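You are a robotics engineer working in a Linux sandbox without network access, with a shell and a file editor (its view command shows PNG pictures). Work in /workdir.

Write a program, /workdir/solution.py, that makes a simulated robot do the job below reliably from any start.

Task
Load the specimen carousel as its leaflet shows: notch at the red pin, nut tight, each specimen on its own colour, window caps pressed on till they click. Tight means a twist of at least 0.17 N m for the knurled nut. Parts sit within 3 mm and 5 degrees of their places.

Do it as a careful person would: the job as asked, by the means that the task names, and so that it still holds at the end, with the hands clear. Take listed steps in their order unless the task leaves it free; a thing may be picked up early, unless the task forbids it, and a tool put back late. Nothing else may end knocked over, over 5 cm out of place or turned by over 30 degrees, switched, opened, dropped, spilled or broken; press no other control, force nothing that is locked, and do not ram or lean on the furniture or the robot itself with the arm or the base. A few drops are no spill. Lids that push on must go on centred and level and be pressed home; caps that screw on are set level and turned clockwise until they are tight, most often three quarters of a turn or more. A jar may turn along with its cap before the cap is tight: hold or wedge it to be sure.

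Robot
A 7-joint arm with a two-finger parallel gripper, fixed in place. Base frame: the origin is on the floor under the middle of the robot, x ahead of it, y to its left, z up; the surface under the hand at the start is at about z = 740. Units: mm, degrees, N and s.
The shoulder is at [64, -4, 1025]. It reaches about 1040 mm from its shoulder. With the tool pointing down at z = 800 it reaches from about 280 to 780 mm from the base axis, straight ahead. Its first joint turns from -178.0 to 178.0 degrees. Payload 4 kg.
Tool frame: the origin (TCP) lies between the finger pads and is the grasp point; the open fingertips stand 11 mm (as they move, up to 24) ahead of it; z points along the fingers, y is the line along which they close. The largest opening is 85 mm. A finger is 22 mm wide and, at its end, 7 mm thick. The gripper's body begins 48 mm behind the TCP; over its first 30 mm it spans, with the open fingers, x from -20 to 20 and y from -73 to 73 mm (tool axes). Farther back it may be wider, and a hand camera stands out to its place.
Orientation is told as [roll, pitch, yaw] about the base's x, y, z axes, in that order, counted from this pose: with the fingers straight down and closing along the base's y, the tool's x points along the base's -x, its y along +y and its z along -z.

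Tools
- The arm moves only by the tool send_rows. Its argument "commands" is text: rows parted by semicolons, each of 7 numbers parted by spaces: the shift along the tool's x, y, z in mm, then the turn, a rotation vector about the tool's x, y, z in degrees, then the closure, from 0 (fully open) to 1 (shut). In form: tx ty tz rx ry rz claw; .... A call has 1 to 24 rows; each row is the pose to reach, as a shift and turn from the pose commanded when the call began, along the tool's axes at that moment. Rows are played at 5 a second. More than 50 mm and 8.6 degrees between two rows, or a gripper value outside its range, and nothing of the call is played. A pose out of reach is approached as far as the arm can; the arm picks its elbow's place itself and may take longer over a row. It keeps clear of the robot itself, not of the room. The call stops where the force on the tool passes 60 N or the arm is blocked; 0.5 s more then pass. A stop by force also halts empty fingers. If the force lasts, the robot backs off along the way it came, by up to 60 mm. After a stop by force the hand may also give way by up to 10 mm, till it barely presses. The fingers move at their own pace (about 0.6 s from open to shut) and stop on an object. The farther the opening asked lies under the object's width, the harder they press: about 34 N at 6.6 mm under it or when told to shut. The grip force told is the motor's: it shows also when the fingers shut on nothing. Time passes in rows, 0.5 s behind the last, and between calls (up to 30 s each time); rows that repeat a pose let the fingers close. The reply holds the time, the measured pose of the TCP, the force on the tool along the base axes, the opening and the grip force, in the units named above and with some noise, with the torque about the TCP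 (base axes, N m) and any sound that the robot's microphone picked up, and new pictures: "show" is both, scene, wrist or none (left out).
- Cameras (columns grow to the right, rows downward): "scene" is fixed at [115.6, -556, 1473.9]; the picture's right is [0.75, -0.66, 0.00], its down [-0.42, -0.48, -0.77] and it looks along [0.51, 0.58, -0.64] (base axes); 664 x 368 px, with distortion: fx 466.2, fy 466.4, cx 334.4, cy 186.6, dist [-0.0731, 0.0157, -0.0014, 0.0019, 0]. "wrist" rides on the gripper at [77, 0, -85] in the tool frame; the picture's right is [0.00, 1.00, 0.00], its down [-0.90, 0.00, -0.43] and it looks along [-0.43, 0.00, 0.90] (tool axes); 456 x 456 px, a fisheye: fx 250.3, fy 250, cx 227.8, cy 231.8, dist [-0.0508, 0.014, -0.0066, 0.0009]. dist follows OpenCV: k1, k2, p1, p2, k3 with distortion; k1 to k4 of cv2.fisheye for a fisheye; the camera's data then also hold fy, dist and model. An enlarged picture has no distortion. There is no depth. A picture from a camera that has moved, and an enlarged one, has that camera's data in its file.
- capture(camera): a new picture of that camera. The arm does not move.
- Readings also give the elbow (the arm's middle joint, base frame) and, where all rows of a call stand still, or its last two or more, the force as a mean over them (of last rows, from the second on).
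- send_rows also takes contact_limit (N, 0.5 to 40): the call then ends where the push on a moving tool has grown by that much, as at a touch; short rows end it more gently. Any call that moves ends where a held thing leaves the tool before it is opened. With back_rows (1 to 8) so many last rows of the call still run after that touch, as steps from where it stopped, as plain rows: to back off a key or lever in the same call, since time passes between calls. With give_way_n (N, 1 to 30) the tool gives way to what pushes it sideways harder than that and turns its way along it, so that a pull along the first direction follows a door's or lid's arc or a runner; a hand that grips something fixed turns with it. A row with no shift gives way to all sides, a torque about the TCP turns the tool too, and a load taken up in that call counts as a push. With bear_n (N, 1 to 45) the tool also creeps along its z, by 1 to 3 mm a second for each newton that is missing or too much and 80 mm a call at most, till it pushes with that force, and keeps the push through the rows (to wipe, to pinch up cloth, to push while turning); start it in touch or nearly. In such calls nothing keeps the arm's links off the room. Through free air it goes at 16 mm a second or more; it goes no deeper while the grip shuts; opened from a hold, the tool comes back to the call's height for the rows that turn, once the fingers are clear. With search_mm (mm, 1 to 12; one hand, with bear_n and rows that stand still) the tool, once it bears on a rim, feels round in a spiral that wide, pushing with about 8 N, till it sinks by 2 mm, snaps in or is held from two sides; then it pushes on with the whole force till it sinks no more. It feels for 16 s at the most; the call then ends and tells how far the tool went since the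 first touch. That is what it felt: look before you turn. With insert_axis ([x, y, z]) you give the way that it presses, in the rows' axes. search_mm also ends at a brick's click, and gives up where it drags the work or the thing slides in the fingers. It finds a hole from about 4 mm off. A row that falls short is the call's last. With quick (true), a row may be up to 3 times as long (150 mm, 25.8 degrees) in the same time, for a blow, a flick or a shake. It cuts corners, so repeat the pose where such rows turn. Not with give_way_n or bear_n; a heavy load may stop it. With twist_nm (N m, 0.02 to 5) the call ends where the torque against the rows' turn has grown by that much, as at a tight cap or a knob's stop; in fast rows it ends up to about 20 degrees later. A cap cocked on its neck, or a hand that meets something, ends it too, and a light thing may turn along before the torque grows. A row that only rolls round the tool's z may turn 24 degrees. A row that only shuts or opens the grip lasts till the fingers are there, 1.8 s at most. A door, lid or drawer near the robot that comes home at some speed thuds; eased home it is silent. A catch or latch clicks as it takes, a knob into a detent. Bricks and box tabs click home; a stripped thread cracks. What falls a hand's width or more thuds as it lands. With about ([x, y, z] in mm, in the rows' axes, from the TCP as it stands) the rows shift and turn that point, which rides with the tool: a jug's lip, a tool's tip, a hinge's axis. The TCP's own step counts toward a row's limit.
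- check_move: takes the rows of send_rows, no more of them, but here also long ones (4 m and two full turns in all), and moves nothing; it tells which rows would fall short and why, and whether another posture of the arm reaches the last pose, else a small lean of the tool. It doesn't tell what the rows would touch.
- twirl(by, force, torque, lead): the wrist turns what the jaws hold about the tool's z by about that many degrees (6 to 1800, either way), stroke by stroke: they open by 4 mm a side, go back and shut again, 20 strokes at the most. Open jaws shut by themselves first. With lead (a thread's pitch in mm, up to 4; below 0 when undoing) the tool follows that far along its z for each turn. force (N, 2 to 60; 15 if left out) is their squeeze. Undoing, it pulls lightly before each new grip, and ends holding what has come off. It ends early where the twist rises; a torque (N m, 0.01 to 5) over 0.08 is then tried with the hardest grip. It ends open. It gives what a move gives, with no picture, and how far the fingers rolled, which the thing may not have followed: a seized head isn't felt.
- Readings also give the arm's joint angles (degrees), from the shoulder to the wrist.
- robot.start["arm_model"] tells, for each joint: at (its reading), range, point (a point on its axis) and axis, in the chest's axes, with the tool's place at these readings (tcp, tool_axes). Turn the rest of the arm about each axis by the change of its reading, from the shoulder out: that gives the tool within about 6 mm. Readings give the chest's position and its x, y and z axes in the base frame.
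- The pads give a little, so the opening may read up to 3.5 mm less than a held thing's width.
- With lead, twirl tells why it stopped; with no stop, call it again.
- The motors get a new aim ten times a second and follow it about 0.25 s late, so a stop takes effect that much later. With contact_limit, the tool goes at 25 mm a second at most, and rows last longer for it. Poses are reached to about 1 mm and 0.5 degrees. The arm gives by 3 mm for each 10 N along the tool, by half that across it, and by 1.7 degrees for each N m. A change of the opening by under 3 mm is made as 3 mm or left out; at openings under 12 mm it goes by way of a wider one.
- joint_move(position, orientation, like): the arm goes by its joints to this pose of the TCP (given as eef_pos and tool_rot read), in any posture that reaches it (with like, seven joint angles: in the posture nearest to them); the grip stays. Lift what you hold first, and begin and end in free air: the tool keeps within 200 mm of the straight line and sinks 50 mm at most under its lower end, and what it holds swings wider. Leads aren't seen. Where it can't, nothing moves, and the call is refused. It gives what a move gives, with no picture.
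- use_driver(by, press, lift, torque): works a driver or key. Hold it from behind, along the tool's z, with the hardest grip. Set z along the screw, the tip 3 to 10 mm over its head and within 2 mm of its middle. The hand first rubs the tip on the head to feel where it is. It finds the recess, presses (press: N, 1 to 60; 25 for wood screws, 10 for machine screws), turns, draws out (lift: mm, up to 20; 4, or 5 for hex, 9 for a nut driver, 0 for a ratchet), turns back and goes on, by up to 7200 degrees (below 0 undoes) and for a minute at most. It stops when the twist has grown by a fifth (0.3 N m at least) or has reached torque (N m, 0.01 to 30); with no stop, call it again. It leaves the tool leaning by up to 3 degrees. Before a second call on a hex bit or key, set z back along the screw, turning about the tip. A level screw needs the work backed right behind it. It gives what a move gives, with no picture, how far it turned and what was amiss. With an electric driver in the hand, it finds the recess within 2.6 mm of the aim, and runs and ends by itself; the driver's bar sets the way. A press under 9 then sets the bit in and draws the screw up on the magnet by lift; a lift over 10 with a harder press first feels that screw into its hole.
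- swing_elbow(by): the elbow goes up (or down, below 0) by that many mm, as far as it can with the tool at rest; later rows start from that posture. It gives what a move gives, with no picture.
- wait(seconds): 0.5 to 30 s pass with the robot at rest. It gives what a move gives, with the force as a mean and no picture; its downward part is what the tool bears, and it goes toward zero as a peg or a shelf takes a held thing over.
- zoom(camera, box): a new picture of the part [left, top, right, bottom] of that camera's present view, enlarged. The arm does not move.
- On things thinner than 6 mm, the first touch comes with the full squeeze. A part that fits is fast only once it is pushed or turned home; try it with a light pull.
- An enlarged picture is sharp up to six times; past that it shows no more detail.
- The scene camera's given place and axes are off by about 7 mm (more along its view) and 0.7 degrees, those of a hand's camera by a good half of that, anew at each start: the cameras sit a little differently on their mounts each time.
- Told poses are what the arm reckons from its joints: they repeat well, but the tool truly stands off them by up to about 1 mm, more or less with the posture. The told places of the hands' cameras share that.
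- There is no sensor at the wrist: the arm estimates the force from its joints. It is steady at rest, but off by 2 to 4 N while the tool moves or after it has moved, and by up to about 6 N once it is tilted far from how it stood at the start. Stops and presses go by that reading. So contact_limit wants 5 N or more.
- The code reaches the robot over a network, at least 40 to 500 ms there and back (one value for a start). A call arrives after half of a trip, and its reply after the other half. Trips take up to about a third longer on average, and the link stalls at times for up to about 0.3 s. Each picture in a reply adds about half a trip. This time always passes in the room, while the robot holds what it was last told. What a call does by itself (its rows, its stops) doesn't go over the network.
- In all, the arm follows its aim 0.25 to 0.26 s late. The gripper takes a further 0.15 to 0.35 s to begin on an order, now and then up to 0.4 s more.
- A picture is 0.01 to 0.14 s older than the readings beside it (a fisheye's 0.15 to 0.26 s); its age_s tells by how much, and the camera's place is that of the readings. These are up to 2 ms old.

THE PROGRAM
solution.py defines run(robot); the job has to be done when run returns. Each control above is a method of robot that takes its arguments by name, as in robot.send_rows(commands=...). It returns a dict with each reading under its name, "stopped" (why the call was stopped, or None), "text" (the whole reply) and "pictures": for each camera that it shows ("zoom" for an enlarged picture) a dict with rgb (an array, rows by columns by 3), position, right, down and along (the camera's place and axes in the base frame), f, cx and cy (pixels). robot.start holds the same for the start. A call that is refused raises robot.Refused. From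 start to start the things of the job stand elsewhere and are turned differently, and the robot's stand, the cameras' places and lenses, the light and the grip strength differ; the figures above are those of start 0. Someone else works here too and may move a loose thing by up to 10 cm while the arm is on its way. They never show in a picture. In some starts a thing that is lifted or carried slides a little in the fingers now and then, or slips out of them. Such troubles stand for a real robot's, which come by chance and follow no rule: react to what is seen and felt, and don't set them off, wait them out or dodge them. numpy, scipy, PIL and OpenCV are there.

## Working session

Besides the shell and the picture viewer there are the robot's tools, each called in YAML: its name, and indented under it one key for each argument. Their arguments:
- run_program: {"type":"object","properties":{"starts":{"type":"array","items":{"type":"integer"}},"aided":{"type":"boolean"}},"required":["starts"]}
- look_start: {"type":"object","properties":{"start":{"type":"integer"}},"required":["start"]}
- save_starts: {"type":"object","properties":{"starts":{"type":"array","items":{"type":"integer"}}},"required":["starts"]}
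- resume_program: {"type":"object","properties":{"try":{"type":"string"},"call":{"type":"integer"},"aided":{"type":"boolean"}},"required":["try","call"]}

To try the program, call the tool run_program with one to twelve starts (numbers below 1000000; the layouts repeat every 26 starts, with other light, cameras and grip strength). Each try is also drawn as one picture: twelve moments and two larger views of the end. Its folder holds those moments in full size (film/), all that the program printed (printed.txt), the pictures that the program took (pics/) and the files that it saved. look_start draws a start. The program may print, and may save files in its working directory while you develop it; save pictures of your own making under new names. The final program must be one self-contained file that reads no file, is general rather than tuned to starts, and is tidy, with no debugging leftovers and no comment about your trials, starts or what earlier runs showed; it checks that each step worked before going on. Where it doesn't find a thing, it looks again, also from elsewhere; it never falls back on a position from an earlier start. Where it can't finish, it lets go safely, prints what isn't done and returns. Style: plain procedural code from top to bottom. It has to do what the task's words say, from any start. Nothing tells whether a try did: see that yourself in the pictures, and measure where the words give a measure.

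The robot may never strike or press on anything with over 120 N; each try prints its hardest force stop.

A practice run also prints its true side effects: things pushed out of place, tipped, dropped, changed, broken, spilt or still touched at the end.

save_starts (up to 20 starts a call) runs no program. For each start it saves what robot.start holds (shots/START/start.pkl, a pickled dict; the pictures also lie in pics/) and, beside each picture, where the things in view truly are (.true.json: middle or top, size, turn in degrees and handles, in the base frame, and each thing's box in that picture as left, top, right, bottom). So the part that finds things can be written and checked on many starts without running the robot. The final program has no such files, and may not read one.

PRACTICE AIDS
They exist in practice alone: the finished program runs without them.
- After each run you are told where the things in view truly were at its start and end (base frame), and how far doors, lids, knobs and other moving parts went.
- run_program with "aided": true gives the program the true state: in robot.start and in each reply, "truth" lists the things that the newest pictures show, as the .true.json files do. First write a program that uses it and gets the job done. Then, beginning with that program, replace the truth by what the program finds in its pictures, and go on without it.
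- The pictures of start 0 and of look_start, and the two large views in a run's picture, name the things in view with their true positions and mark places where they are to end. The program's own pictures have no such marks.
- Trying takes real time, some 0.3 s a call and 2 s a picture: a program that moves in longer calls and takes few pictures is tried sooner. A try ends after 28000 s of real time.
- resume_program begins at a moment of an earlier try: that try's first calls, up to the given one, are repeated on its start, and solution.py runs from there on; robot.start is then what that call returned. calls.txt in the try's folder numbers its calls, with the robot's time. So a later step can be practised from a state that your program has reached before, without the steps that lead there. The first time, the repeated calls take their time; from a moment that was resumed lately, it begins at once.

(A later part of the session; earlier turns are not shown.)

```bash
cd /workdir && cat src/d_cam.py src/e_fit.py src/f_find.py
```

```text
# ---------------------------------------------------------------- cameras

def make_view(s, picture, on_hand=True):
    axes = Rotation.from_matrix(np.array([picture["right"], picture["down"], picture["along"]]).T).as_matrix()
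    return SimpleNamespace(
        rgb=picture["rgb"], told=(np.array(picture["position"], float), axes), on_hand=on_hand,
        f=np.array([picture["f"], picture.get("fy", picture["f"])]), centre=np.array([picture["cx"], picture["cy"]]),
        model=picture.get("model"), dist=picture.get("dist"), tool=s.tool, opening=s.opening,
        hidden=None, smooth=None, maps=None)


def eye(s, view):
    """The camera's pose, with the hand camera's mounting error taken out."""
    return chain(view.told, s.mount) if view.on_hand else view.told


def to_pixels(view, local):
    depth = np.maximum(local[..., 2:], 1e-3)
    flat = local[..., :2] / depth
    r = np.linalg.norm(flat, axis=-1, keepdims=True) + 1e-9
    if view.model == "fisheye":
        t = np.arctan(r)
        flat = flat / r * t * np.polyval([*view.dist[::-1], 1.0], t * t)
    elif view.model:
        flat = flat * np.polyval([view.dist[1], view.dist[0], 1.0], np.minimum(r * r, 1.5))
    return flat * view.f + view.centre


def project(s, view, points):
    return to_pixels(view, inward(eye(s, view), points))


def sample(image, pixels):
    """Interpolated values of an image at an (n, m, 2) array of pixels; 0 outside."""
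    return cv2.remap(image, np.clip(pixels, -9, 3e4).astype(np.float32), None, cv2.INTER_LINEAR)


def disc(radius):
    return cv2.getStructuringElement(cv2.MORPH_ELLIPSE, (2 * radius + 1,) * 2)


def covered(s, view, solids):
    """The pixels that convex solids cover, with a little to spare."""
    mask = np.zeros(view.rgb.shape[:2], np.uint8)
    for solid in solids:
        pixels = np.clip(project(s, view, solid), -9999, 9999)
        cv2.fillConvexPoly(mask, cv2.convexHull(pixels.round().astype(np.int32)), 1)
    return cv2.dilate(mask, disc(4)) > 0


def hide(s, view, solids):
    """Mark a picture's border, and what the solids cover in it, as not to be used."""
    view.hidden = np.pad(covered(s, view, solids)[5:-5, 5:-5], 5, constant_values=True)
    return view


def finger_solids(view):
    tip = fingertip(view.opening)
    return [brick(view.tool, 0, side * (view.opening / 2 + 7), 11, 7, tip - 45, tip) for side in (-1, 1)]


def zoom_box(s, middle, half):
    size = np.array(s.wrist.rgb.shape[1::-1])
    middle = np.clip(middle, half, size - half)
    box = [int(v) for v in (*(middle - half), *(middle + half))]
    view = make_view(s, s.robot.zoom(camera="wrist", box=box)["pictures"]["zoom"])
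    return hide(s, view, finger_solids(view))


def look(s, point, radius):
    """An enlarged hand camera picture of a ball round a point."""
    local = inward(chain(chain(s.tool, (CAMERA_AT, CAMERA_AXES)), s.mount), point)
    half = int(np.clip(s.wrist.f[0] * radius / np.linalg.norm(local), 38, 125))
    return zoom_box(s, to_pixels(s.wrist, local), half)


def rough_board(s, views):
    """Match the dark board and the coloured table round it. Gives the board's pose."""
    step = 5.0
    xs, ys = np.arange(-700, 1300, step), np.arange(-1200, 1200, step)
    grid = np.stack(np.meshgrid(xs, ys, [TABLE_Z + BOARD_THICK], indexing="ij"), -1)[:, :, 0]
    dark, green = np.zeros((2, len(xs), len(ys)), np.float32)
    for view in views:
        flat = sample(view.rgb, project(s, view, grid)).astype(np.float32)
        tint = flat[..., 1] / (flat[..., 0] + flat[..., 2] + 1) * 2
        grey = np.ptp(flat, axis=2) < 0.25 * flat.max(axis=2)
        green = np.maximum(green, tint > 1.16)
        dark = np.maximum(dark, grey & (tint < 1.1) & (flat[..., 1] > 35) & (flat[..., 1] < 135))
    offsets = np.stack(np.meshgrid(*[np.arange(-400, 401, step)] * 2, indexing="ij"), -1)
    best = (-np.inf, None)
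    for angle in np.arange(-90, 90, 1.5):
        outside = beyond_board(offsets @ yaw(angle)[:2, :2])
        inner, rim = outside < 0, (outside >= 0) & (outside < 30)
        template = (inner / inner.sum() - rim / rim.sum()).astype(np.float32) / 2
        scores = cv2.matchTemplate(dark - green, template, cv2.TM_CCORR)
        i, j = np.unravel_index(scores.argmax(), scores.shape)
        if scores[i, j] > best[0]:
            middle = grid[i, j] + [400, 400, 0]
            facing = angle if abs(wrap(angle - bearing(middle))) < 90 else wrap(angle + 180)
            best = (scores[i, j], (middle, yaw(facing)))
    return best[1]


# ---------------------------------------------------------------- fitting shapes to pictures

def in_sight(tubes, points, camera):
    """Which points no tube hides from the camera; all in the tubes' frame."""
    x, y, radius, bore, bottom, top = tubes.T
    ray = camera - points + 1e-6
    dx, dy, square = points[:, :1] - x, points[:, 1:2] - y, ray[:, :1] ** 2 + ray[:, 1:2] ** 2
    nearest = -(dx * ray[:, :1] + dy * ray[:, 1:2]) / square
    miss = dx ** 2 + dy ** 2 - nearest ** 2 * square
    outer = np.sqrt(np.maximum((radius - 0.15) ** 2 - miss, 0) / square)
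    inner = np.sqrt(np.maximum((bore + 0.15) ** 2 * (bore > 0) - miss, 0) / square)
    a, b = (bottom + 0.05 - points[:, 2:]) / ray[:, 2:], (top - 0.05 - points[:, 2:]) / ray[:, 2:]
    first = np.maximum(np.maximum(np.minimum(a, b), nearest - outer), 0)
    last = np.minimum(np.maximum(a, b), nearest + outer)
    return ~((first < last) & ((first < nearest - inner) | (last > nearest + inner))).any(axis=1)


def outline(s, view, shape, pose):
    """A shape's visible edges: points in space, pixels, normals in the picture, lengths, pixels to the mm."""
    camera = eye(s, view)
    seen_from = inward(pose, camera[0])
    x, y, radius, z, side = shape.flanks.T
    dx, dy = seen_from[0] - x, seen_from[1] - y
    angle = np.arctan2(dy, dx) + side * np.arccos(np.minimum(radius / np.hypot(dx, dy + 1e-9), 1))
    points = np.vstack([shape.points, np.c_[x + radius * np.cos(angle), y + radius * np.sin(angle), z]])
    steps = np.vstack([shape.steps, np.tile(shape.spacing * UP, (len(z), 1))])
    keep = in_sight(shape.tubes, points, seen_from)
    points, steps = outward(pose, points[keep]), steps[keep] @ pose[1].T
    if shape.loose and (tubes := seated_tubes(s)):
        keep = in_sight(np.array([t for t in tubes if t[5] > t[4]]), inward(s.carousel, points), inward(s.carousel, camera[0]))
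        points, steps = points[keep], steps[keep]
    local = inward(camera, points)
    pixels = to_pixels(view, local)
    run = to_pixels(view, local + 0.1 * steps @ camera[1]) - pixels + 1e-9
    scale = view.f[0] / np.maximum(local[:, 2], 1.0)
    column, row = np.clip(pixels, 0, np.array(view.hidden.shape[::-1]) - 1).astype(int).T
    keep = ~view.hidden[row, column]
    return (points[keep], pixels[keep], unit(run[keep]) @ [[0, 1], [-1, 0]],
            (10 * np.linalg.norm(run, axis=1) / scale)[keep], scale[keep])


def smoothed(view):
    """The picture with its dark tones stretched and its grain taken out."""
    if view.smooth is None:
        view.smooth = cv2.GaussianBlur(np.sqrt(view.rgb.astype(np.float32) + 4) * 20, (0, 0), 1.0)
    return view.smooth


def edge_maps(view):
    """For each of 12 directions, where a picture at a third of its size has an edge that faces that way."""
    if view.maps is None:
        small = cv2.resize(smoothed(view), None, fx=1 / 3, fy=1 / 3, interpolation=cv2.INTER_AREA)
        slope = (cv2.Scharr(small, -1, 1, 0) + 1j * cv2.Scharr(small, -1, 0, 1)) / 32
        tensor = (slope ** 2).sum(axis=2)
        size = np.abs(tensor)
        strength = size / (size + 25.0)
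        maps = [strength * np.maximum(np.cos(np.angle(tensor) - k * np.pi / 6), 0) ** 3 for k in range(12)]
        view.maps = np.array([np.pad(cv2.GaussianBlur(cv2.dilate(m, None) + m, (0, 0), 0.8) / 2, 60) for m in maps],
                             np.float32)
    return view.maps


def best_shift(view, pixels, normals, lengths, span):
    """Slide an outline over the picture by up to `span` pixels. Gives the best score and its shift."""
    half = int(min(span / 3 + 1, 59))
    windows = np.lib.stride_tricks.sliding_window_view(edge_maps(view), (2 * half + 1,) * 2, axis=(1, 2))
    facing = np.round(np.arctan2(normals[:, 1], normals[:, 0]) * 12 / np.pi).astype(int) % 12
    column, row = (np.round((pixels - 1) / 3).astype(int) + 60 - half).T
    scores = np.tensordot(lengths.astype(np.float32), windows[facing, row, column], 1)
    i, j = np.unravel_index(scores.argmax(), scores.shape)
    return scores[i, j] - 0.4 * lengths.sum(), 3.0 * (np.array([j, i]) - half)


def edges_across(view, pixels, normals, reach):
    """Offset (pixels) and clearness (0 to 1) of the likeliest edge within `reach` pixels along each normal."""
    offsets = np.arange(-reach - 1.5, reach + 1.6, 0.5)
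    line = pixels[:, None] + normals[:, None] * offsets[:, None]
    beside = 1.5 * normals[:, None, ::-1] * [1, -1]
    profile = sum(sample(smoothed(view), line + k * beside) for k in (-1, 0, 1)) / 3
    slope = np.linalg.norm(profile[:, 4:] - profile[:, :-4], axis=2) / 2
    offsets = offsets[3:-3]
    before, at, after = slope[:, :-2], slope[:, 1:-1], slope[:, 2:]
    merit = np.where((at > before) & (at >= after), np.sqrt(at), 0) * (1 - 0.7 * (offsets / reach) ** 2)
    pick = np.arange(len(pixels)), merit.argmax(axis=1)
    shift = 0.25 * (before - after)[pick] / np.minimum((before + after - 2 * at)[pick], -1e-6)
    return offsets[pick[1]] + np.clip(shift, -0.5, 0.5), np.clip(at[pick] / 3.0 - 0.5, 0, 1) * (merit[pick] > 0)


def evidence(s, view, shape, pose, reach, whole=False):
    """Edge points, their pull in space, how far off the picture has them (mm), how sure that is, their lengths.

    Each point looks for its own edge within `reach` pixels, or the `whole` outline slides that many mm.
    """
    points, pixels, normals, lengths, scale = outline(s, view, shape, pose)
    if not len(points):
        return points, points, lengths, lengths, lengths
    camera = eye(s, view)
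    local = inward(camera, points)
    pull = np.c_[normals, -(normals * local[:, :2]).sum(axis=1) / local[:, 2]] @ camera[1].T
    if whole:
        shift = best_shift(view, pixels, normals, lengths, reach * scale.mean())[1] / scale.mean()
        own = fit(s, shape, (pose[0] + camera[1][:, :2] @ shift, pose[1]), [view], [6, 6, 6, 0, 0, 0], (12, 9, 6))
        return points, pull, pull @ (own[0] - pose[0]), np.full(len(points), 1.0), lengths
    offsets, clear = edges_across(view, pixels, normals, reach)
    sure = clear / (1 + (3 * offsets / reach) ** 2) / (0.1 + (reach / scale / 3) ** 2)
    return points, pull, offsets / scale, sure, lengths


def nudged(pose, middle, step):
    """A pose shifted by step[0] and turned about `middle` by step[1]."""
    spin = turn(step[1])
    return (pose[0] - middle) @ spin.T + middle + step[0], spin @ pose[1]


def fit_together(s, things, reaches, span=0.0, axes=np.eye(3), calibrate=False):
    """Move things, each (shape, pose, views, play), onto their edges in the views. Gives the poses.

    `play` is how far a thing may stray, as shifts along and turns about the axes. With `span` the outlines
    first slide as a whole. With `calibrate` the hand camera's mounting is fitted along with them.
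    """
    poses = [thing[1] for thing in things]
    plays = [thing[3] for thing in things] + [MOUNT_PLAY * calibrate]
    stiffness = np.maximum(np.concatenate(plays), 1e-4) ** -2.0
    total = np.zeros(len(stiffness))
    total[-6:] = calibrate * np.r_[s.mount[0], turn_of(s.mount[1])]
    for reach, whole in [(span, True)] * bool(span) + [(reach, False) for reach in reaches]:
        normal, target, middles = np.diag(stiffness), -stiffness * total, []
        for k, (shape, _, views, _) in enumerate(things):
            middles.append(outward(poses[k], shape.tubes[:, 5].max() / 2 * UP))
            for view in views:
                camera = eye(s, view)
                points, pull, gaps, sure, lengths = evidence(s, view, shape, poses[k], reach, whole)
                rows = np.zeros((len(points), len(total)))
                rows[:, 6 * k:6 * k + 6] = np.c_[pull @ axes, np.radians(np.cross(points - middles[k], pull)) @ axes]
                rows[:, -6:] = -np.c_[pull @ camera[1], np.radians(np.cross(points - camera[0], pull)) @ camera[1]]
                weights = sure * np.minimum(lengths, 1.5)
                normal += rows.T @ (rows * weights[:, None])
                target += rows.T @ (gaps * weights)
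        step = np.linalg.solve(normal, target)
        total += step
        poses = [nudged(pose, middle, own.reshape(2, 3) @ axes.T)
                 for pose, middle, own in zip(poses, middles, step.reshape(-1, 6))]
        s.mount = chain(s.mount, (step[-6:-3], turn(step[-3:])))
    return poses


def fit(s, shape, pose, views, play, reaches=(12, 9, 6, 4, 4), **options):
    return fit_together(s, [(shape, pose, views, play)], reaches, **options)[0]


def match(s, shape, pose, views, reach=4):
    """Length (mm) of the shape's edges that the pictures confirm, and its share of all that should show."""
    found = expected = 0.0
    for view in views:
        _, pixels, normals, lengths, _ = outline(s, view, shape, pose)
        if len(pixels):
            offsets, clear = edges_across(view, pixels, normals, reach)
            found += (lengths * clear * (1 - 0.5 * (offsets / reach) ** 2)).sum()
            expected += lengths.sum()
    return found, found / max(expected, 1.0)


def merit(found, share):
    """Confirmed edges count for a pose, and missing ones against it."""
    return found * (1 - 0.55 / max(share, 0.01))


# ---------------------------------------------------------------- finding things

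def paint_gaps(rgb, names):
    """How unlike each named paint the colours are; light and shade count for little."""
    own = np.log(np.asarray(rgb, np.float32) + 12)
    gaps = []
    for name in names:
        gap = own - np.log(np.float32(PAINTS[name]) + 12)
        gaps.append(np.sqrt(np.maximum((gap ** 2).sum(axis=-1) - 0.9 * gap.sum(axis=-1) ** 2 / 3, 0)))
    return np.stack(gaps, -1)


def board_points(s, view, z):
    """For each pixel of an enlarged picture, where its ray meets the height z of the board's frame."""
    camera = chain(inverse(s.board), eye(s, view))
    pixels = np.stack(np.meshgrid(*map(np.arange, view.rgb.shape[1::-1])), -1)
    rays = np.dstack([(pixels - view.centre) / view.f, np.ones(pixels.shape[:2])]) @ camera[1].T
    return camera[0] + rays * (z - camera[0][2]) / np.minimum(rays[..., 2:], -0.05)


def measure_light(s, views):
    """The gain that gives the board its known grey."""
    greys = [view.rgb[beyond_board(board_points(s, view, 0.0)) < 0] for view in views]
    s.gain = np.float32(PAINTS["board"] / np.median(np.vstack(greys), axis=0))


def paints_of(s, view):
    """The name of the nearest paint for each pixel."""
    return np.array(list(PAINTS))[paint_gaps(cv2.GaussianBlur(view.rgb, (0, 0), 1.0) * s.gain, PAINTS).argmin(axis=2)]


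def leaflet_foot(s, views):
    """For each y of the map, the x up to which the bare table shows before the leaflets."""
    xs, ys = np.arange(BOARD_HALF[0], 240.0), np.arange(-BOARD_HALF[1], BOARD_HALF[1])
    grid = outward(s.board, np.stack(np.meshgrid(xs, ys, [-BOARD_THICK], indexing="ij"), -1)[:, :, 0])
    bare = np.max([sample(np.float32(paints_of(s, view) == "table"), project(s, view, grid)) for view in views], axis=0)
    foot = np.where(cv2.blur(bare, (91, 1)) > 0.35, xs[:, None], xs[0]).max(axis=0)
    return np.interp(MAP_Y, ys, cv2.erode(foot[None], np.ones((1, 71)))[0])


def table_top(points, paints):
    """The part of a picture that shows the table or what is on it."""
    bare = cv2.erode(np.uint8((paints == "table") | (beyond_board(points) < 0)), disc(5))
    if bare.any():
        cv2.fillConvexPoly(bare, cv2.convexHull(cv2.findNonZero(bare)), 1)
    return bare > 0


def find_spots(s, views, known):
    """(radius, middle) of each thing on the board and the table that is no fixture or known part, largest first."""
    fixtures, spots = fixture_solids(s), []
    for view in views:
        points, paints = board_points(s, view, 6.0), paints_of(s, view)
        pale, dark = np.isin(paints, ["white", "steel"]), paints == "black"
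        shown = ~np.isin(paints, ["table", "board"]) & ~(covered(s, view, fixtures) & (pale | dark))
        shown &= ~(covered(s, view, [brick(s.board, *LABEL, 0, 0)]) & pale)
        shown &= ~covered(s, view, fixtures[:2] + [solid for part in known for solid in part_solids(part.kind, part.pose)])
        shown &= ~view.hidden & (points[..., 0] < np.interp(points[..., 1], MAP_Y, s.leaflets) - 8)
        shown &= table_top(points, paints)
        shown = cv2.morphologyEx(shown.astype(np.uint8), cv2.MORPH_CLOSE, disc(2))
        for contour in cv2.findContours(shown, cv2.RETR_CCOMP, cv2.CHAIN_APPROX_SIMPLE)[0]:
            if cv2.contourArea(contour) < 2500:
                cv2.drawContours(shown, [contour], 0, 1, -1)
        size = cv2.GaussianBlur(cv2.distanceTransform(shown, cv2.DIST_L2, 5), (0, 0), 1.5)
        for i, j in np.argwhere((size > 3.0) & (size == cv2.dilate(size, disc(6)))):
            middle = outward(s.board, points[i, j])
            spots.append((size[i, j] * inward(eye(s, view), middle)[2] / view.f[0], middle))
    kept = []
    for radius, middle in sorted(spots, key=lambda spot: -spot[0]):
        if all(np.linalg.norm(middle - other) > size + 6 for size, other in kept):
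            kept.append((radius, middle))
    return kept


def recognise(s, kinds, near, views):
    """Kinds and poses that explain the edges near a point, as (merit, share, kind, pose), the best first."""
    results = []
    for kind in kinds:
        ranked = []
        for axes in kind.turns:
            pose = pose_about(kind, near, axes)
            score = 0.0
            for view in views:
                _, pixels, normals, lengths, scale = outline(s, view, kind.shape, pose)
                if len(pixels):
                    score += best_shift(view, pixels, normals, lengths, 9.0 * scale.mean())[0]
            ranked.append((score, pose))
        best = sorted(ranked, key=lambda entry: -entry[0])[:5]
        for _, pose in ranked[:2] + best:
            pose = fit(s, kind.shape, pose, views, [6, 6, 6, 10, 10, 10], span=9.0)
            found, share = match(s, kind.shape, pose, views)
            results.append((merit(found, share), share, kind, pose))
    return sorted(results, key=lambda entry: -entry[0])


def tones_of(s, views, kind, pose):
    """How unlike each of its kind's colours a part looks."""
    body = drum(pose, 0, 0, 0.45 * kind.width, *kind.band)
    pixels = np.vstack([view.rgb[covered(s, view, [body])] for view in views])
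    return np.percentile(paint_gaps(pixels * s.gain, kind.colours), 35, axis=0)


def ring_pixels(s, views, pose, radius, z):
    """The colours that the pictures show along a ring round a pose's axis."""
    return np.vstack([sample(view.rgb, project(s, view, outward(pose, ring(radius, z)))[None])[0] for view in views])


def specimen_contrast(s, views, pose):
    """How much the middle of a mount's top face stands out from its rim; None if no picture shows that face."""
    facing = [view for view in views if angle_between(unit(inward(pose, eye(s, view)[0])), UP) < 65]
    if not facing:
        return None
    middle, rim = [np.log(np.median(ring_pixels(s, facing, pose, r, MOUNT.height), axis=0) + 12) for r in (2.0, 9.5)]
    return np.linalg.norm(middle - rim)


def right_way_up(s, views, pose):
    """A mount's outline is the same both ways up: its top is the end that carries the specimen."""
    flipped = pose_about(MOUNT, middle_of(MOUNT, pose), pose[1] @ turn([180.0, 0, 0]))
    contrasts = [specimen_contrast(s, views, choice) for choice in (pose, flipped)]
    return (pose, flipped)[np.argmax([0.35 if contrast is None else contrast for contrast in contrasts])]


def height_over_floor(s, kind, pose):
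    """How far a part's lowest point is above the board or table under its middle."""
    floor = -BOARD_THICK * (beyond_board(inward(s.board, middle_of(kind, pose))) > 0)
    return inward(s.board, np.vstack(part_solids(kind, pose)))[:, 2].min() - floor


def at_rest(s, views, kind, pose):
    """A pose that is nearly square on the board or table, made exactly so."""
    square = 90.0 * round(tilt_of(pose) / 90)
    axis = pose[1][:, 2]
    correction = turn(unit(np.cross(UP, axis) + 1e-9) * (square - tilt_of(pose)))
    level = pose_about(kind, middle_of(kind, pose), correction @ pose[1])
    lift = height_over_floor(s, kind, level)
    if abs(square - tilt_of(pose)) > 8 or abs(lift) > 2.5:
        return pose
    return fit(s, kind.shape, raised(level, -lift), views, [3, 3, 0, 0, 0, 5], (6, 4, 4))


def is_buried(s, point):
    """Whether a point lies inside a holder or an empty socket, which look much like a white stub."""
    pegs = [outward(s.board, [x, y, 4.0]) for x, y in HOLDERS]
    pegs += [outward(s.carousel, seat.at + 3 * UP) for seat in s.seats if seat.kind is STUB]
    return np.linalg.norm(pegs - point, axis=1).min() < 5.0


def identify(s, kinds, near, views):
    """The part that the pictures show near a point, or None."""
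    for _, share, kind, pose in recognise(s, kinds, near, views):
        if share < 0.7 or kind is STUB and is_buried(s, outward(pose, np.mean(kind.band) * UP)):
            continue
        pose = at_rest(s, views, kind, right_way_up(s, views, pose) if kind is MOUNT else pose)
        tones = tones_of(s, views, kind, pose)
        if tones.min() < 0.4 and height_over_floor(s, kind, pose) > (-2.5 if tilt_of(pose) < 8 else -13):
            return SimpleNamespace(kind=kind, pose=pose, tones=tones, hold=None, gap=None, seated=False)
    return None
```

```bash
cd /workdir && cat src/g_look.py src/h_plan.py src/i_seat.py
```

```text
# ---------------------------------------------------------------- looking about

RAYS = unit(np.array([[-0.45, 0, 0.893], [-0.26, 0, 0.966], [-0.42, 0.375, 0.83], [-0.42, -0.375, 0.83]]))
VIEW_AXES = np.array([turn([*polar(lean, side), 0]) @ tool_axes(heading) for heading in range(0, 360, 15)
                      for lean, side in [(0, 0)] + [(lean, side) for lean in (15, 30) for side in range(0, 360, 45)]])
SURVEYS = [[(-130, 0), (-130, 250), (70, 250), (70, 0), (70, -250), (-130, -250)],
           [(-60, -135), (-60, 135), (60, 135), (60, 400), (-200, 400), (-260, 135), (-260, -135), (-200, -400),
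            (60, -400), (60, -135)]]


def look_from(s, point, radius, directions, distance=165.0):
    """Enlarged pictures of a point from about these (heading, tilt) directions, as far as the arm gets there."""
    axes, rays = np.repeat(VIEW_AXES, len(RAYS), axis=0), np.tile(RAYS, (len(VIEW_AXES), 1))
    sights = np.einsum("nij,nj->ni", axes, rays)
    tools = (point - axes @ CAMERA_AT - distance * sights, axes)
    costs = strain(s, tools) + angle_between(axes[..., 2], -UP) / 20 + (radius > 40) * 10 * np.abs(rays[:, 1])
    roomy, hand, views = roomy_relief(s), hand_points(85.0), []
    set_opening(s, 85.0)
    for direction in directions:
        roll = np.abs(posture(s, tools)[6] - posture(s, s.aim)[6])
        total = costs + roll / 70 + angle_between(-sights, slanted(*direction)) / 5
        order = np.argsort(total)[:min(150, np.isfinite(total).sum())]
        order = order[headroom(s, roomy, hand, (tools[0][order], axes[order])) > 0]
        if len(order) and travel(s, (tools[0][order[0]], axes[order[0]])):
            views.append(look(s, point, radius))
    return views


def survey(s, stops):
    """Pictures straight down from above these points of the board's frame."""
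    axes, views = tool_axes(bearing(s.board[1][:, 0]), 10.0), []
    set_opening(s, 85.0)
    for x, y in stops:
        if travel(s, within_reach(s, (outward(s.board, [x, y, 330]) - axes @ CAMERA_AT, axes))):
            views.append(zoom_box(s, s.wrist.centre - [0, 72], 105))
    return views


def find_stand(s):
    """Find the board and the stand, and with them how the hand camera sits. Gives the survey, or None."""
    level = [20, 20, 0, 0, 0, 3]
    views = [make_view(s, s.robot.start["pictures"]["scene"], False)]
    for _ in range(3):
        s.mount = (np.zeros(3), np.eye(3))
        s.board = s.stand = rough_board(s, views)
        s.leaflets = np.full(len(MAP_Y), BOARD_HALF[0])
        withdraw(s)
        views = survey(s, SURVEYS[0])
        s.board = s.stand = fit(s, BOARD, rough_board(s, views), views, level, (20, 20, 14, 10, 8, 6))
        ahead = bearing(s.board[1][:, 0])
        close = look_from(s, outward(s.board, 25 * UP), 85, [(ahead - 90, 26), (ahead, 3), (ahead + 90, 26)], 200)
        stand = fit(s, STAND, s.board, close, [20, 20, 0, 0, 0, 0.3], (6, 4, 3), span=25, calibrate=True)
        board = fit(s, BOARD, (stand[0], s.board[1]), views, level, (9, 6, 4))
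        s.board, s.stand = fit_together(s, [(BOARD, board, views, level), (STAND, stand, close, level)],
                                        (9, 9, 6, 6, 4, 4, 3, 3), calibrate=True)
        if match(s, STAND, s.stand, close)[1] > 0.8:
            measure_light(s, views)
            s.leaflets = leaflet_foot(s, views)
            return views
        views.append(make_view(s, s.robot.capture(camera="scene")["pictures"]["scene"], False))
    return None


def view_place(s, near, radius, distance):
    ahead = bearing(s.board[1][:, 0])
    side = 55 if inward(s.board, s.aim[0])[1] > inward(s.board, near)[1] else -55
    return look_from(s, near, radius, [(ahead + side, 28), (ahead - side, 28)], distance)


def inspect(s, kinds, near):
    """Look at a place from two sides, and at a part that isn't upright also toward its ends. Gives it, or None."""
    radius, distance = (78, 200) if kinds[0] is PLATE else (34, 165)
    views = view_place(s, near, radius, distance)
    part = identify(s, kinds, near, views) if views else None
    if part and tilt_of(part.pose) > 8:
        near, heading = middle_of(part.kind, part.pose), bearing(part.pose[1][:, 2])
        views += look_from(s, near, radius, [(heading, 42), (heading + 180, 42)], distance)
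        part = identify(s, [part.kind], near, views)
    return part


def is_missing(s, kind):
    return sum(part.kind is kind for part in s.parts) < len(kind.colours)


def distance_to(part, point):
    return np.linalg.norm((middle_of(part.kind, part.pose) - point)[:2])


def is_new(s, part):
    middle = middle_of(part.kind, part.pose)
    return all(other.kind is not part.kind or distance_to(other, middle) > 8 for other in s.parts)


def add_part(s, kinds, near):
    """Inspect a place and note the part that is there, if it is a new one."""
    part = inspect(s, kinds, near) if kinds else None
    if part and is_new(s, part):
        s.parts.append(part)
        return True
    return False


def take_stock(s, views):
    """Bring the list of loose parts into line with a survey."""
    spots = find_spots(s, views, [part for part in s.parts if part.seated])
    for part in [part for part in s.parts if not part.seated and all(distance_to(part, at) > 14 for _, at in spots)]:
        s.parts = [other for other in s.parts if other is not part]
        add_part(s, [part.kind], middle_of(part.kind, part.pose))
    for radius, at in sorted(spots, key=lambda spot: (spot[0] < 35, spot[0] < 4, -inward(s.board, spot[1])[1])):
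        if all(distance_to(part, at) > part.kind.radius + 6 for part in s.parts):
            add_part(s, [kind for kind in KINDS if is_missing(s, kind) and (kind is PLATE) == (radius > 35)], at + 3 * UP)


def landing(s, kind, point, heights=None):
    """About where the middle of a part comes to rest if it falls from a point."""
    x, y, z = inward(s.board, point)
    heights = relief(s) if heights is None else heights
    floor = heights[np.abs(MAP_X - x).argmin(), np.abs(MAP_Y - y).argmin()]
    return outward(s.board, [x, y, min(z, floor + kind.height / 2)])


def comb(s, kind, places, views):
    """Try a kind's shape at each of these places, for parts that the colours don't give away."""
    heights = relief(s)
    for place in places:
        part = is_missing(s, kind) and identify(s, [kind], landing(s, kind, place + 60 * UP, heights), views)
        if part and is_new(s, part):
            add_part(s, [kind], middle_of(kind, part.pose))


def search(s, kind):
    """Look all over the table, on the stand and at the holders till no part of a kind is missing."""
    if is_missing(s, kind):
        take_stock(s, survey(s, SURVEYS[1]))
    grid = [(x, y, 0) for x in range(-78, 79, 13) for y in range(-78, 79, 13) if np.hypot(x, y) < 84]
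    if is_missing(s, kind):
        comb(s, kind, outward(s.stand, grid), view_carousel(s))
    for x, y in HOLDERS + [(LABEL[0], LABEL[1] + along) for along in (-40, 0, 40)]:
        if is_missing(s, kind) and kind is STUB:
            views = view_place(s, outward(s.board, [x, y, 8]), 34, 165)
            comb(s, kind, outward(s.board, [(x + dx, y + dy, 0) for dx, dy, _ in grid if np.hypot(dx, dy) < 20]), views)
    if is_missing(s, kind):
        take_stock(s, survey(s, SURVEYS[0]))

# ---------------------------------------------------------------- choosing a grip

SPINS = np.array([yaw(angle) for angle in range(0, 360, 5)])
MARGINS, CRAMPED = (1, 2, 3, 4), np.array([np.inf, 6.0, 2.0, 0.6, 0.0])
PICK_GAPS, RELEASE_GAP = (4.5, 2.0), 2.5


def holds_for(kind):
    """The ways in which the pads can take a part, as (cost, tool pose in the part's frame), the best first."""
    tip, holds = fingertip(kind.width), []
    band = np.outer(np.arange(*kind.band, 0.5) + 0.25, UP)
    for pitch in [0] + [side * pitch for pitch in (10, 20, 30, 45, 60, 90, 120, 135) for side in (-1, 1)]:
        axes = turn([0.0, pitch, 0.0]) @ FINGERS_DOWN
        for across in np.arange(-7.5, 8.0, 2.5):
            for depth in (-5, -3, -1, 0, 1, 2, 3, 5, 7):
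                hold = (band.mean(axis=0) - axes @ [across, 0, tip - depth], axes)
                x, _, z = inward(hold, band).T
                contact = np.clip(np.minimum(tip - z, 11 - np.abs(x)), 0, 4).sum() / 8
                corner = outward(hold, [[-11, 0, tip], [11, 0, tip]])[:, 2].min()
                if contact > 1.4 and (kind is not PLATE or corner > 11.4):
                    weakness = max(10 - contact, 0) * 0.7 + 8 * (contact < 3)
                    holds.append((weakness + abs(across) / 4 + abs(depth) / 50, hold))
    return sorted(holds, key=lambda entry: entry[0])


def grip_costs(s, maps, cloud, pose, hold, per_degree, limit):
    """What it costs to hold a part at a pose, for each spin about its axis; infinite from `limit` on."""
    turns = pose[1] @ SPINS
    tools = (pose[0] + turns @ hold[0], turns @ hold[1])
    lean, skew = angle_between(tools[1][..., 2], -UP), np.abs(angle_between(tools[1][..., 1], UP) - 90)
    costs = np.where((lean < 62) & (skew < 12), lean * per_degree + skew / 2, np.inf)
    if costs.min() < limit:
        costs += np.maximum(strain(s, tools), strain(s, raised(tools, 45.0)))
        for at, axes in s.failed:
            costs += 3.0 * (np.linalg.norm(tools[0] - at, axis=1) < 5) * (np.abs(tools[1][..., 1] @ axes[:, 1]) > 0.93)
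    for points in (cloud[cloud[:, 2] > 5], cloud):
        live = costs < limit
        cramped = CRAMPED[(headroom(s, maps, points, (tools[0][live], tools[1][live])) > 0).sum(axis=0)]
        costs[live] += cramped if points is cloud else np.where(costs[live] + cramped < limit, 0, np.inf)
    return np.where(costs < limit, costs, np.inf)


def make_goal(pose, entry=0.0, cost=0.0, drop=0.0, final=False):
    """A place for a part: it sinks in there by `entry`, and is let go `drop` above where it comes to rest."""
    return SimpleNamespace(pose=raised(pose, drop), entry=entry - drop if entry else 0.0, cost=cost + drop / 2,
                           drop=drop, final=final)


def direct_move(s, part, pose, goals):
    """The cheapest way to take a part from a pose to one of the goals: (cost, hold, its pose there, goal)."""
    kind, best = part.kind, (60.0, None, None, None)
    heights = relief(s, part)
    maps = np.array([grown(heights, margin) for margin in MARGINS])
    picking, releasing = [np.vstack([hand_points(kind.width), hand_points(kind.width + 2 * gap)])
                          for gap in (part.gap, RELEASE_GAP)]
    for own, hold in holds_for(kind):
        limit = best[0] - own - min(goal.cost for goal in goals)
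        if limit <= 0:
            break
        taking = own + grip_costs(s, maps, picking, pose, hold, 1 / 15, limit)
        square = np.allclose(hold[0][:2], 0) and np.allclose(hold[1], FINGERS_DOWN)
        for goal in goals:
            limit = best[0] - taking.min() - goal.cost
            if limit > 0 and (square or not (goal.final and kind is NUT)):
                leaving = grip_costs(s, maps, releasing, goal.pose, hold, 1 / 6 if goal.entry else 1 / 15, limit)
                i, j = [(taking + leaving).argmin()] * 2 if kind is PLATE else [taking.argmin(), leaving.argmin()]
                if taking[i] + leaving[j] + goal.cost < best[0]:
                    best = (taking[i] + leaving[j] + goal.cost, chain((np.zeros(3), SPINS[i]), hold),
                            (goal.pose[0], goal.pose[1] @ SPINS[j] @ SPINS[i].T), goal)
    return best


def resting_places(s, part, lying):
    """Free places, as (pose, entry), where a part can be set down upright or on its side for a better grip."""
    kind = part.kind

    def room(point):
        return min([distance_to(other, point) - other.kind.radius for other in s.parts if other is not part] + [90.0])

    def roomiest(places, z):
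        return max((outward(s.board, [x, y, z]) for x, y in places), key=room)

    near = roomiest([(-215, y) for y in (0, 60, -60, 120, -120, 180, -180)], -BOARD_THICK)
    far = roomiest([(x, y) for x in (20, 60, -20) for y in (200, 240, 160)], 0.0)
    if lying:
        ways = [(near, 100), (near, -100), (far, 180), (far, 140)]
        return [(pose_about(kind, at + kind.radius * UP, yaw(bearing(at - s.shoulder) + side) @ turn([0, 90.0, 0])), 0)
                for at, side in ways if room(at) > kind.radius + 15]
    if kind is STUB:
        holders = [roomiest(HOLDERS[:3], HOLDER_SEAT), roomiest(HOLDERS[3:], HOLDER_SEAT)]
        return [((at, np.eye(3)), kind.entry) for at in holders if room(at) > 15]
    return [((at, s.stand[1]), 0) for at in (near, far) if room(at) > kind.radius + 10]


def next_move(s, part, pose, seat, stops=2):
    """The first move of the cheapest way to a seat, with at most that many changes of grip on the way."""
    best = direct_move(s, part, pose, [make_goal(seat, part.kind.entry, final=True)])
    if best[0] < 11.0 or not stops:
        return best
    goals = []
    for lying in (False, True)[:1 + (stops == 2 and tilt_of(pose) > 50)]:
        for place, entry in resting_places(s, part, lying):
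            cost = 4.0 + next_move(s, part, place, seat, int(lying))[0]
            goals += [make_goal(place, entry, cost, drop) for drop in ((0, 4, 8, 11) if lying else (0, 3))]
    return min([best, direct_move(s, part, pose, goals)], key=lambda move: move[0]) if goals else best


# ---------------------------------------------------------------- the carousel

def make_seats(kind, places, z, colours):
    return [SimpleNamespace(kind=kind, at=np.array([x, y, z]), colour=colour, part=None, fast=kind.name not in FASTENED)
            for (x, y), colour in zip(places, colours)]


def read_seats(s, views):
    """The seats on the plate, with the colours that are painted round them."""
    def colours(kind, places, radius):
        rings = [ring_pixels(s, views, chain(s.carousel, ([x, y, 0], np.eye(3))), radius, 4.7) for x, y in places]
        return linear_sum_assignment([np.percentile(paint_gaps(rgb * s.gain, kind.colours), 35, axis=0)
                                      for rgb in rings])[1]

    return (make_seats(NUT, [(0, 0)], NUT_SEAT, [0])
            + make_seats(MOUNT, WELLS, WELL_SEAT, colours(MOUNT, WELLS, 17.3))
            + make_seats(CAP, WELLS, WELL_SEAT, range(3))
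            + make_seats(STUB, SOCKETS, SOCKET_SEAT, colours(STUB, SOCKETS, 7.5)))


def seat_pose(s, seat):
    return outward(s.carousel, seat.at), s.carousel[1]


def occupy(s, seat, part):
    seat.part, part.seated, part.pose = part, True, seat_pose(s, seat)


def vacate(seat):
    part, seat.part = seat.part, None
    part.seated = False
    return part


def seated_tubes(s):
    return [(x + dx, y + dy, radius, bore, bottom + dz, top + dz) for seat in s.seats if seat.part
            for dx, dy, dz in [seat.at] for x, y, radius, bore, bottom, top in seat.kind.tubes]


def measure_carousel(s, views):
    """Follow the plate and all that is seated on it: the stand has some play on the board."""
    level = raised(s.carousel, s.stand[0][2] + PLATE_SEAT - s.carousel[0][2])
    s.carousel = fit(s, make_shape(seated_tubes(s), NOTCH, 2.0), level, views, [1, 1, 0.03, 0, 0, 1], (9, 6, 4, 4))
    for seat in s.seats:
        if seat.part:
            occupy(s, seat, seat.part)


def is_home(s, seat, pose):
    """Whether a part at this pose sits in the seat."""
    home = raised(s.stand, PLATE_SEAT) if seat.kind is PLATE else seat_pose(s, seat)
    return (np.linalg.norm(middle_of(seat.kind, pose) - middle_of(seat.kind, home)) < 2.0 and tilt_of(pose) < 4.5
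            and (seat.kind is not PLATE or angle_between(pose[1][:, 0], home[1][:, 0]) < 3.5))


def looks_home(s, seat, views):
    """Whether the pictures show a part in a seat that isn't yet counted as filled."""
    pose = fit(s, seat.kind.shape, seat_pose(s, seat), views, [1, 1, 2, 1, 1, 1], (9, 6, 4, 4))
    return match(s, seat.kind.shape, pose, views)[1] > 0.65 and is_home(s, seat, pose)


def view_carousel(s):
    ahead = bearing(s.board[1][:, 0])
    return look_from(s, outward(s.carousel, 15 * UP), 78, [(ahead - 90, 28), (ahead, 10), (ahead + 90, 28)], 195)


def view_seat(s, seat):
    if seat.kind is PLATE or seat.kind is NUT:
        return view_carousel(s)
    heading = bearing(s.tool[1][:, 0])
    return look_from(s, middle_of(seat.kind, seat_pose(s, seat)), 40, [(heading - 55, 26), (heading + 55, 26)])
```

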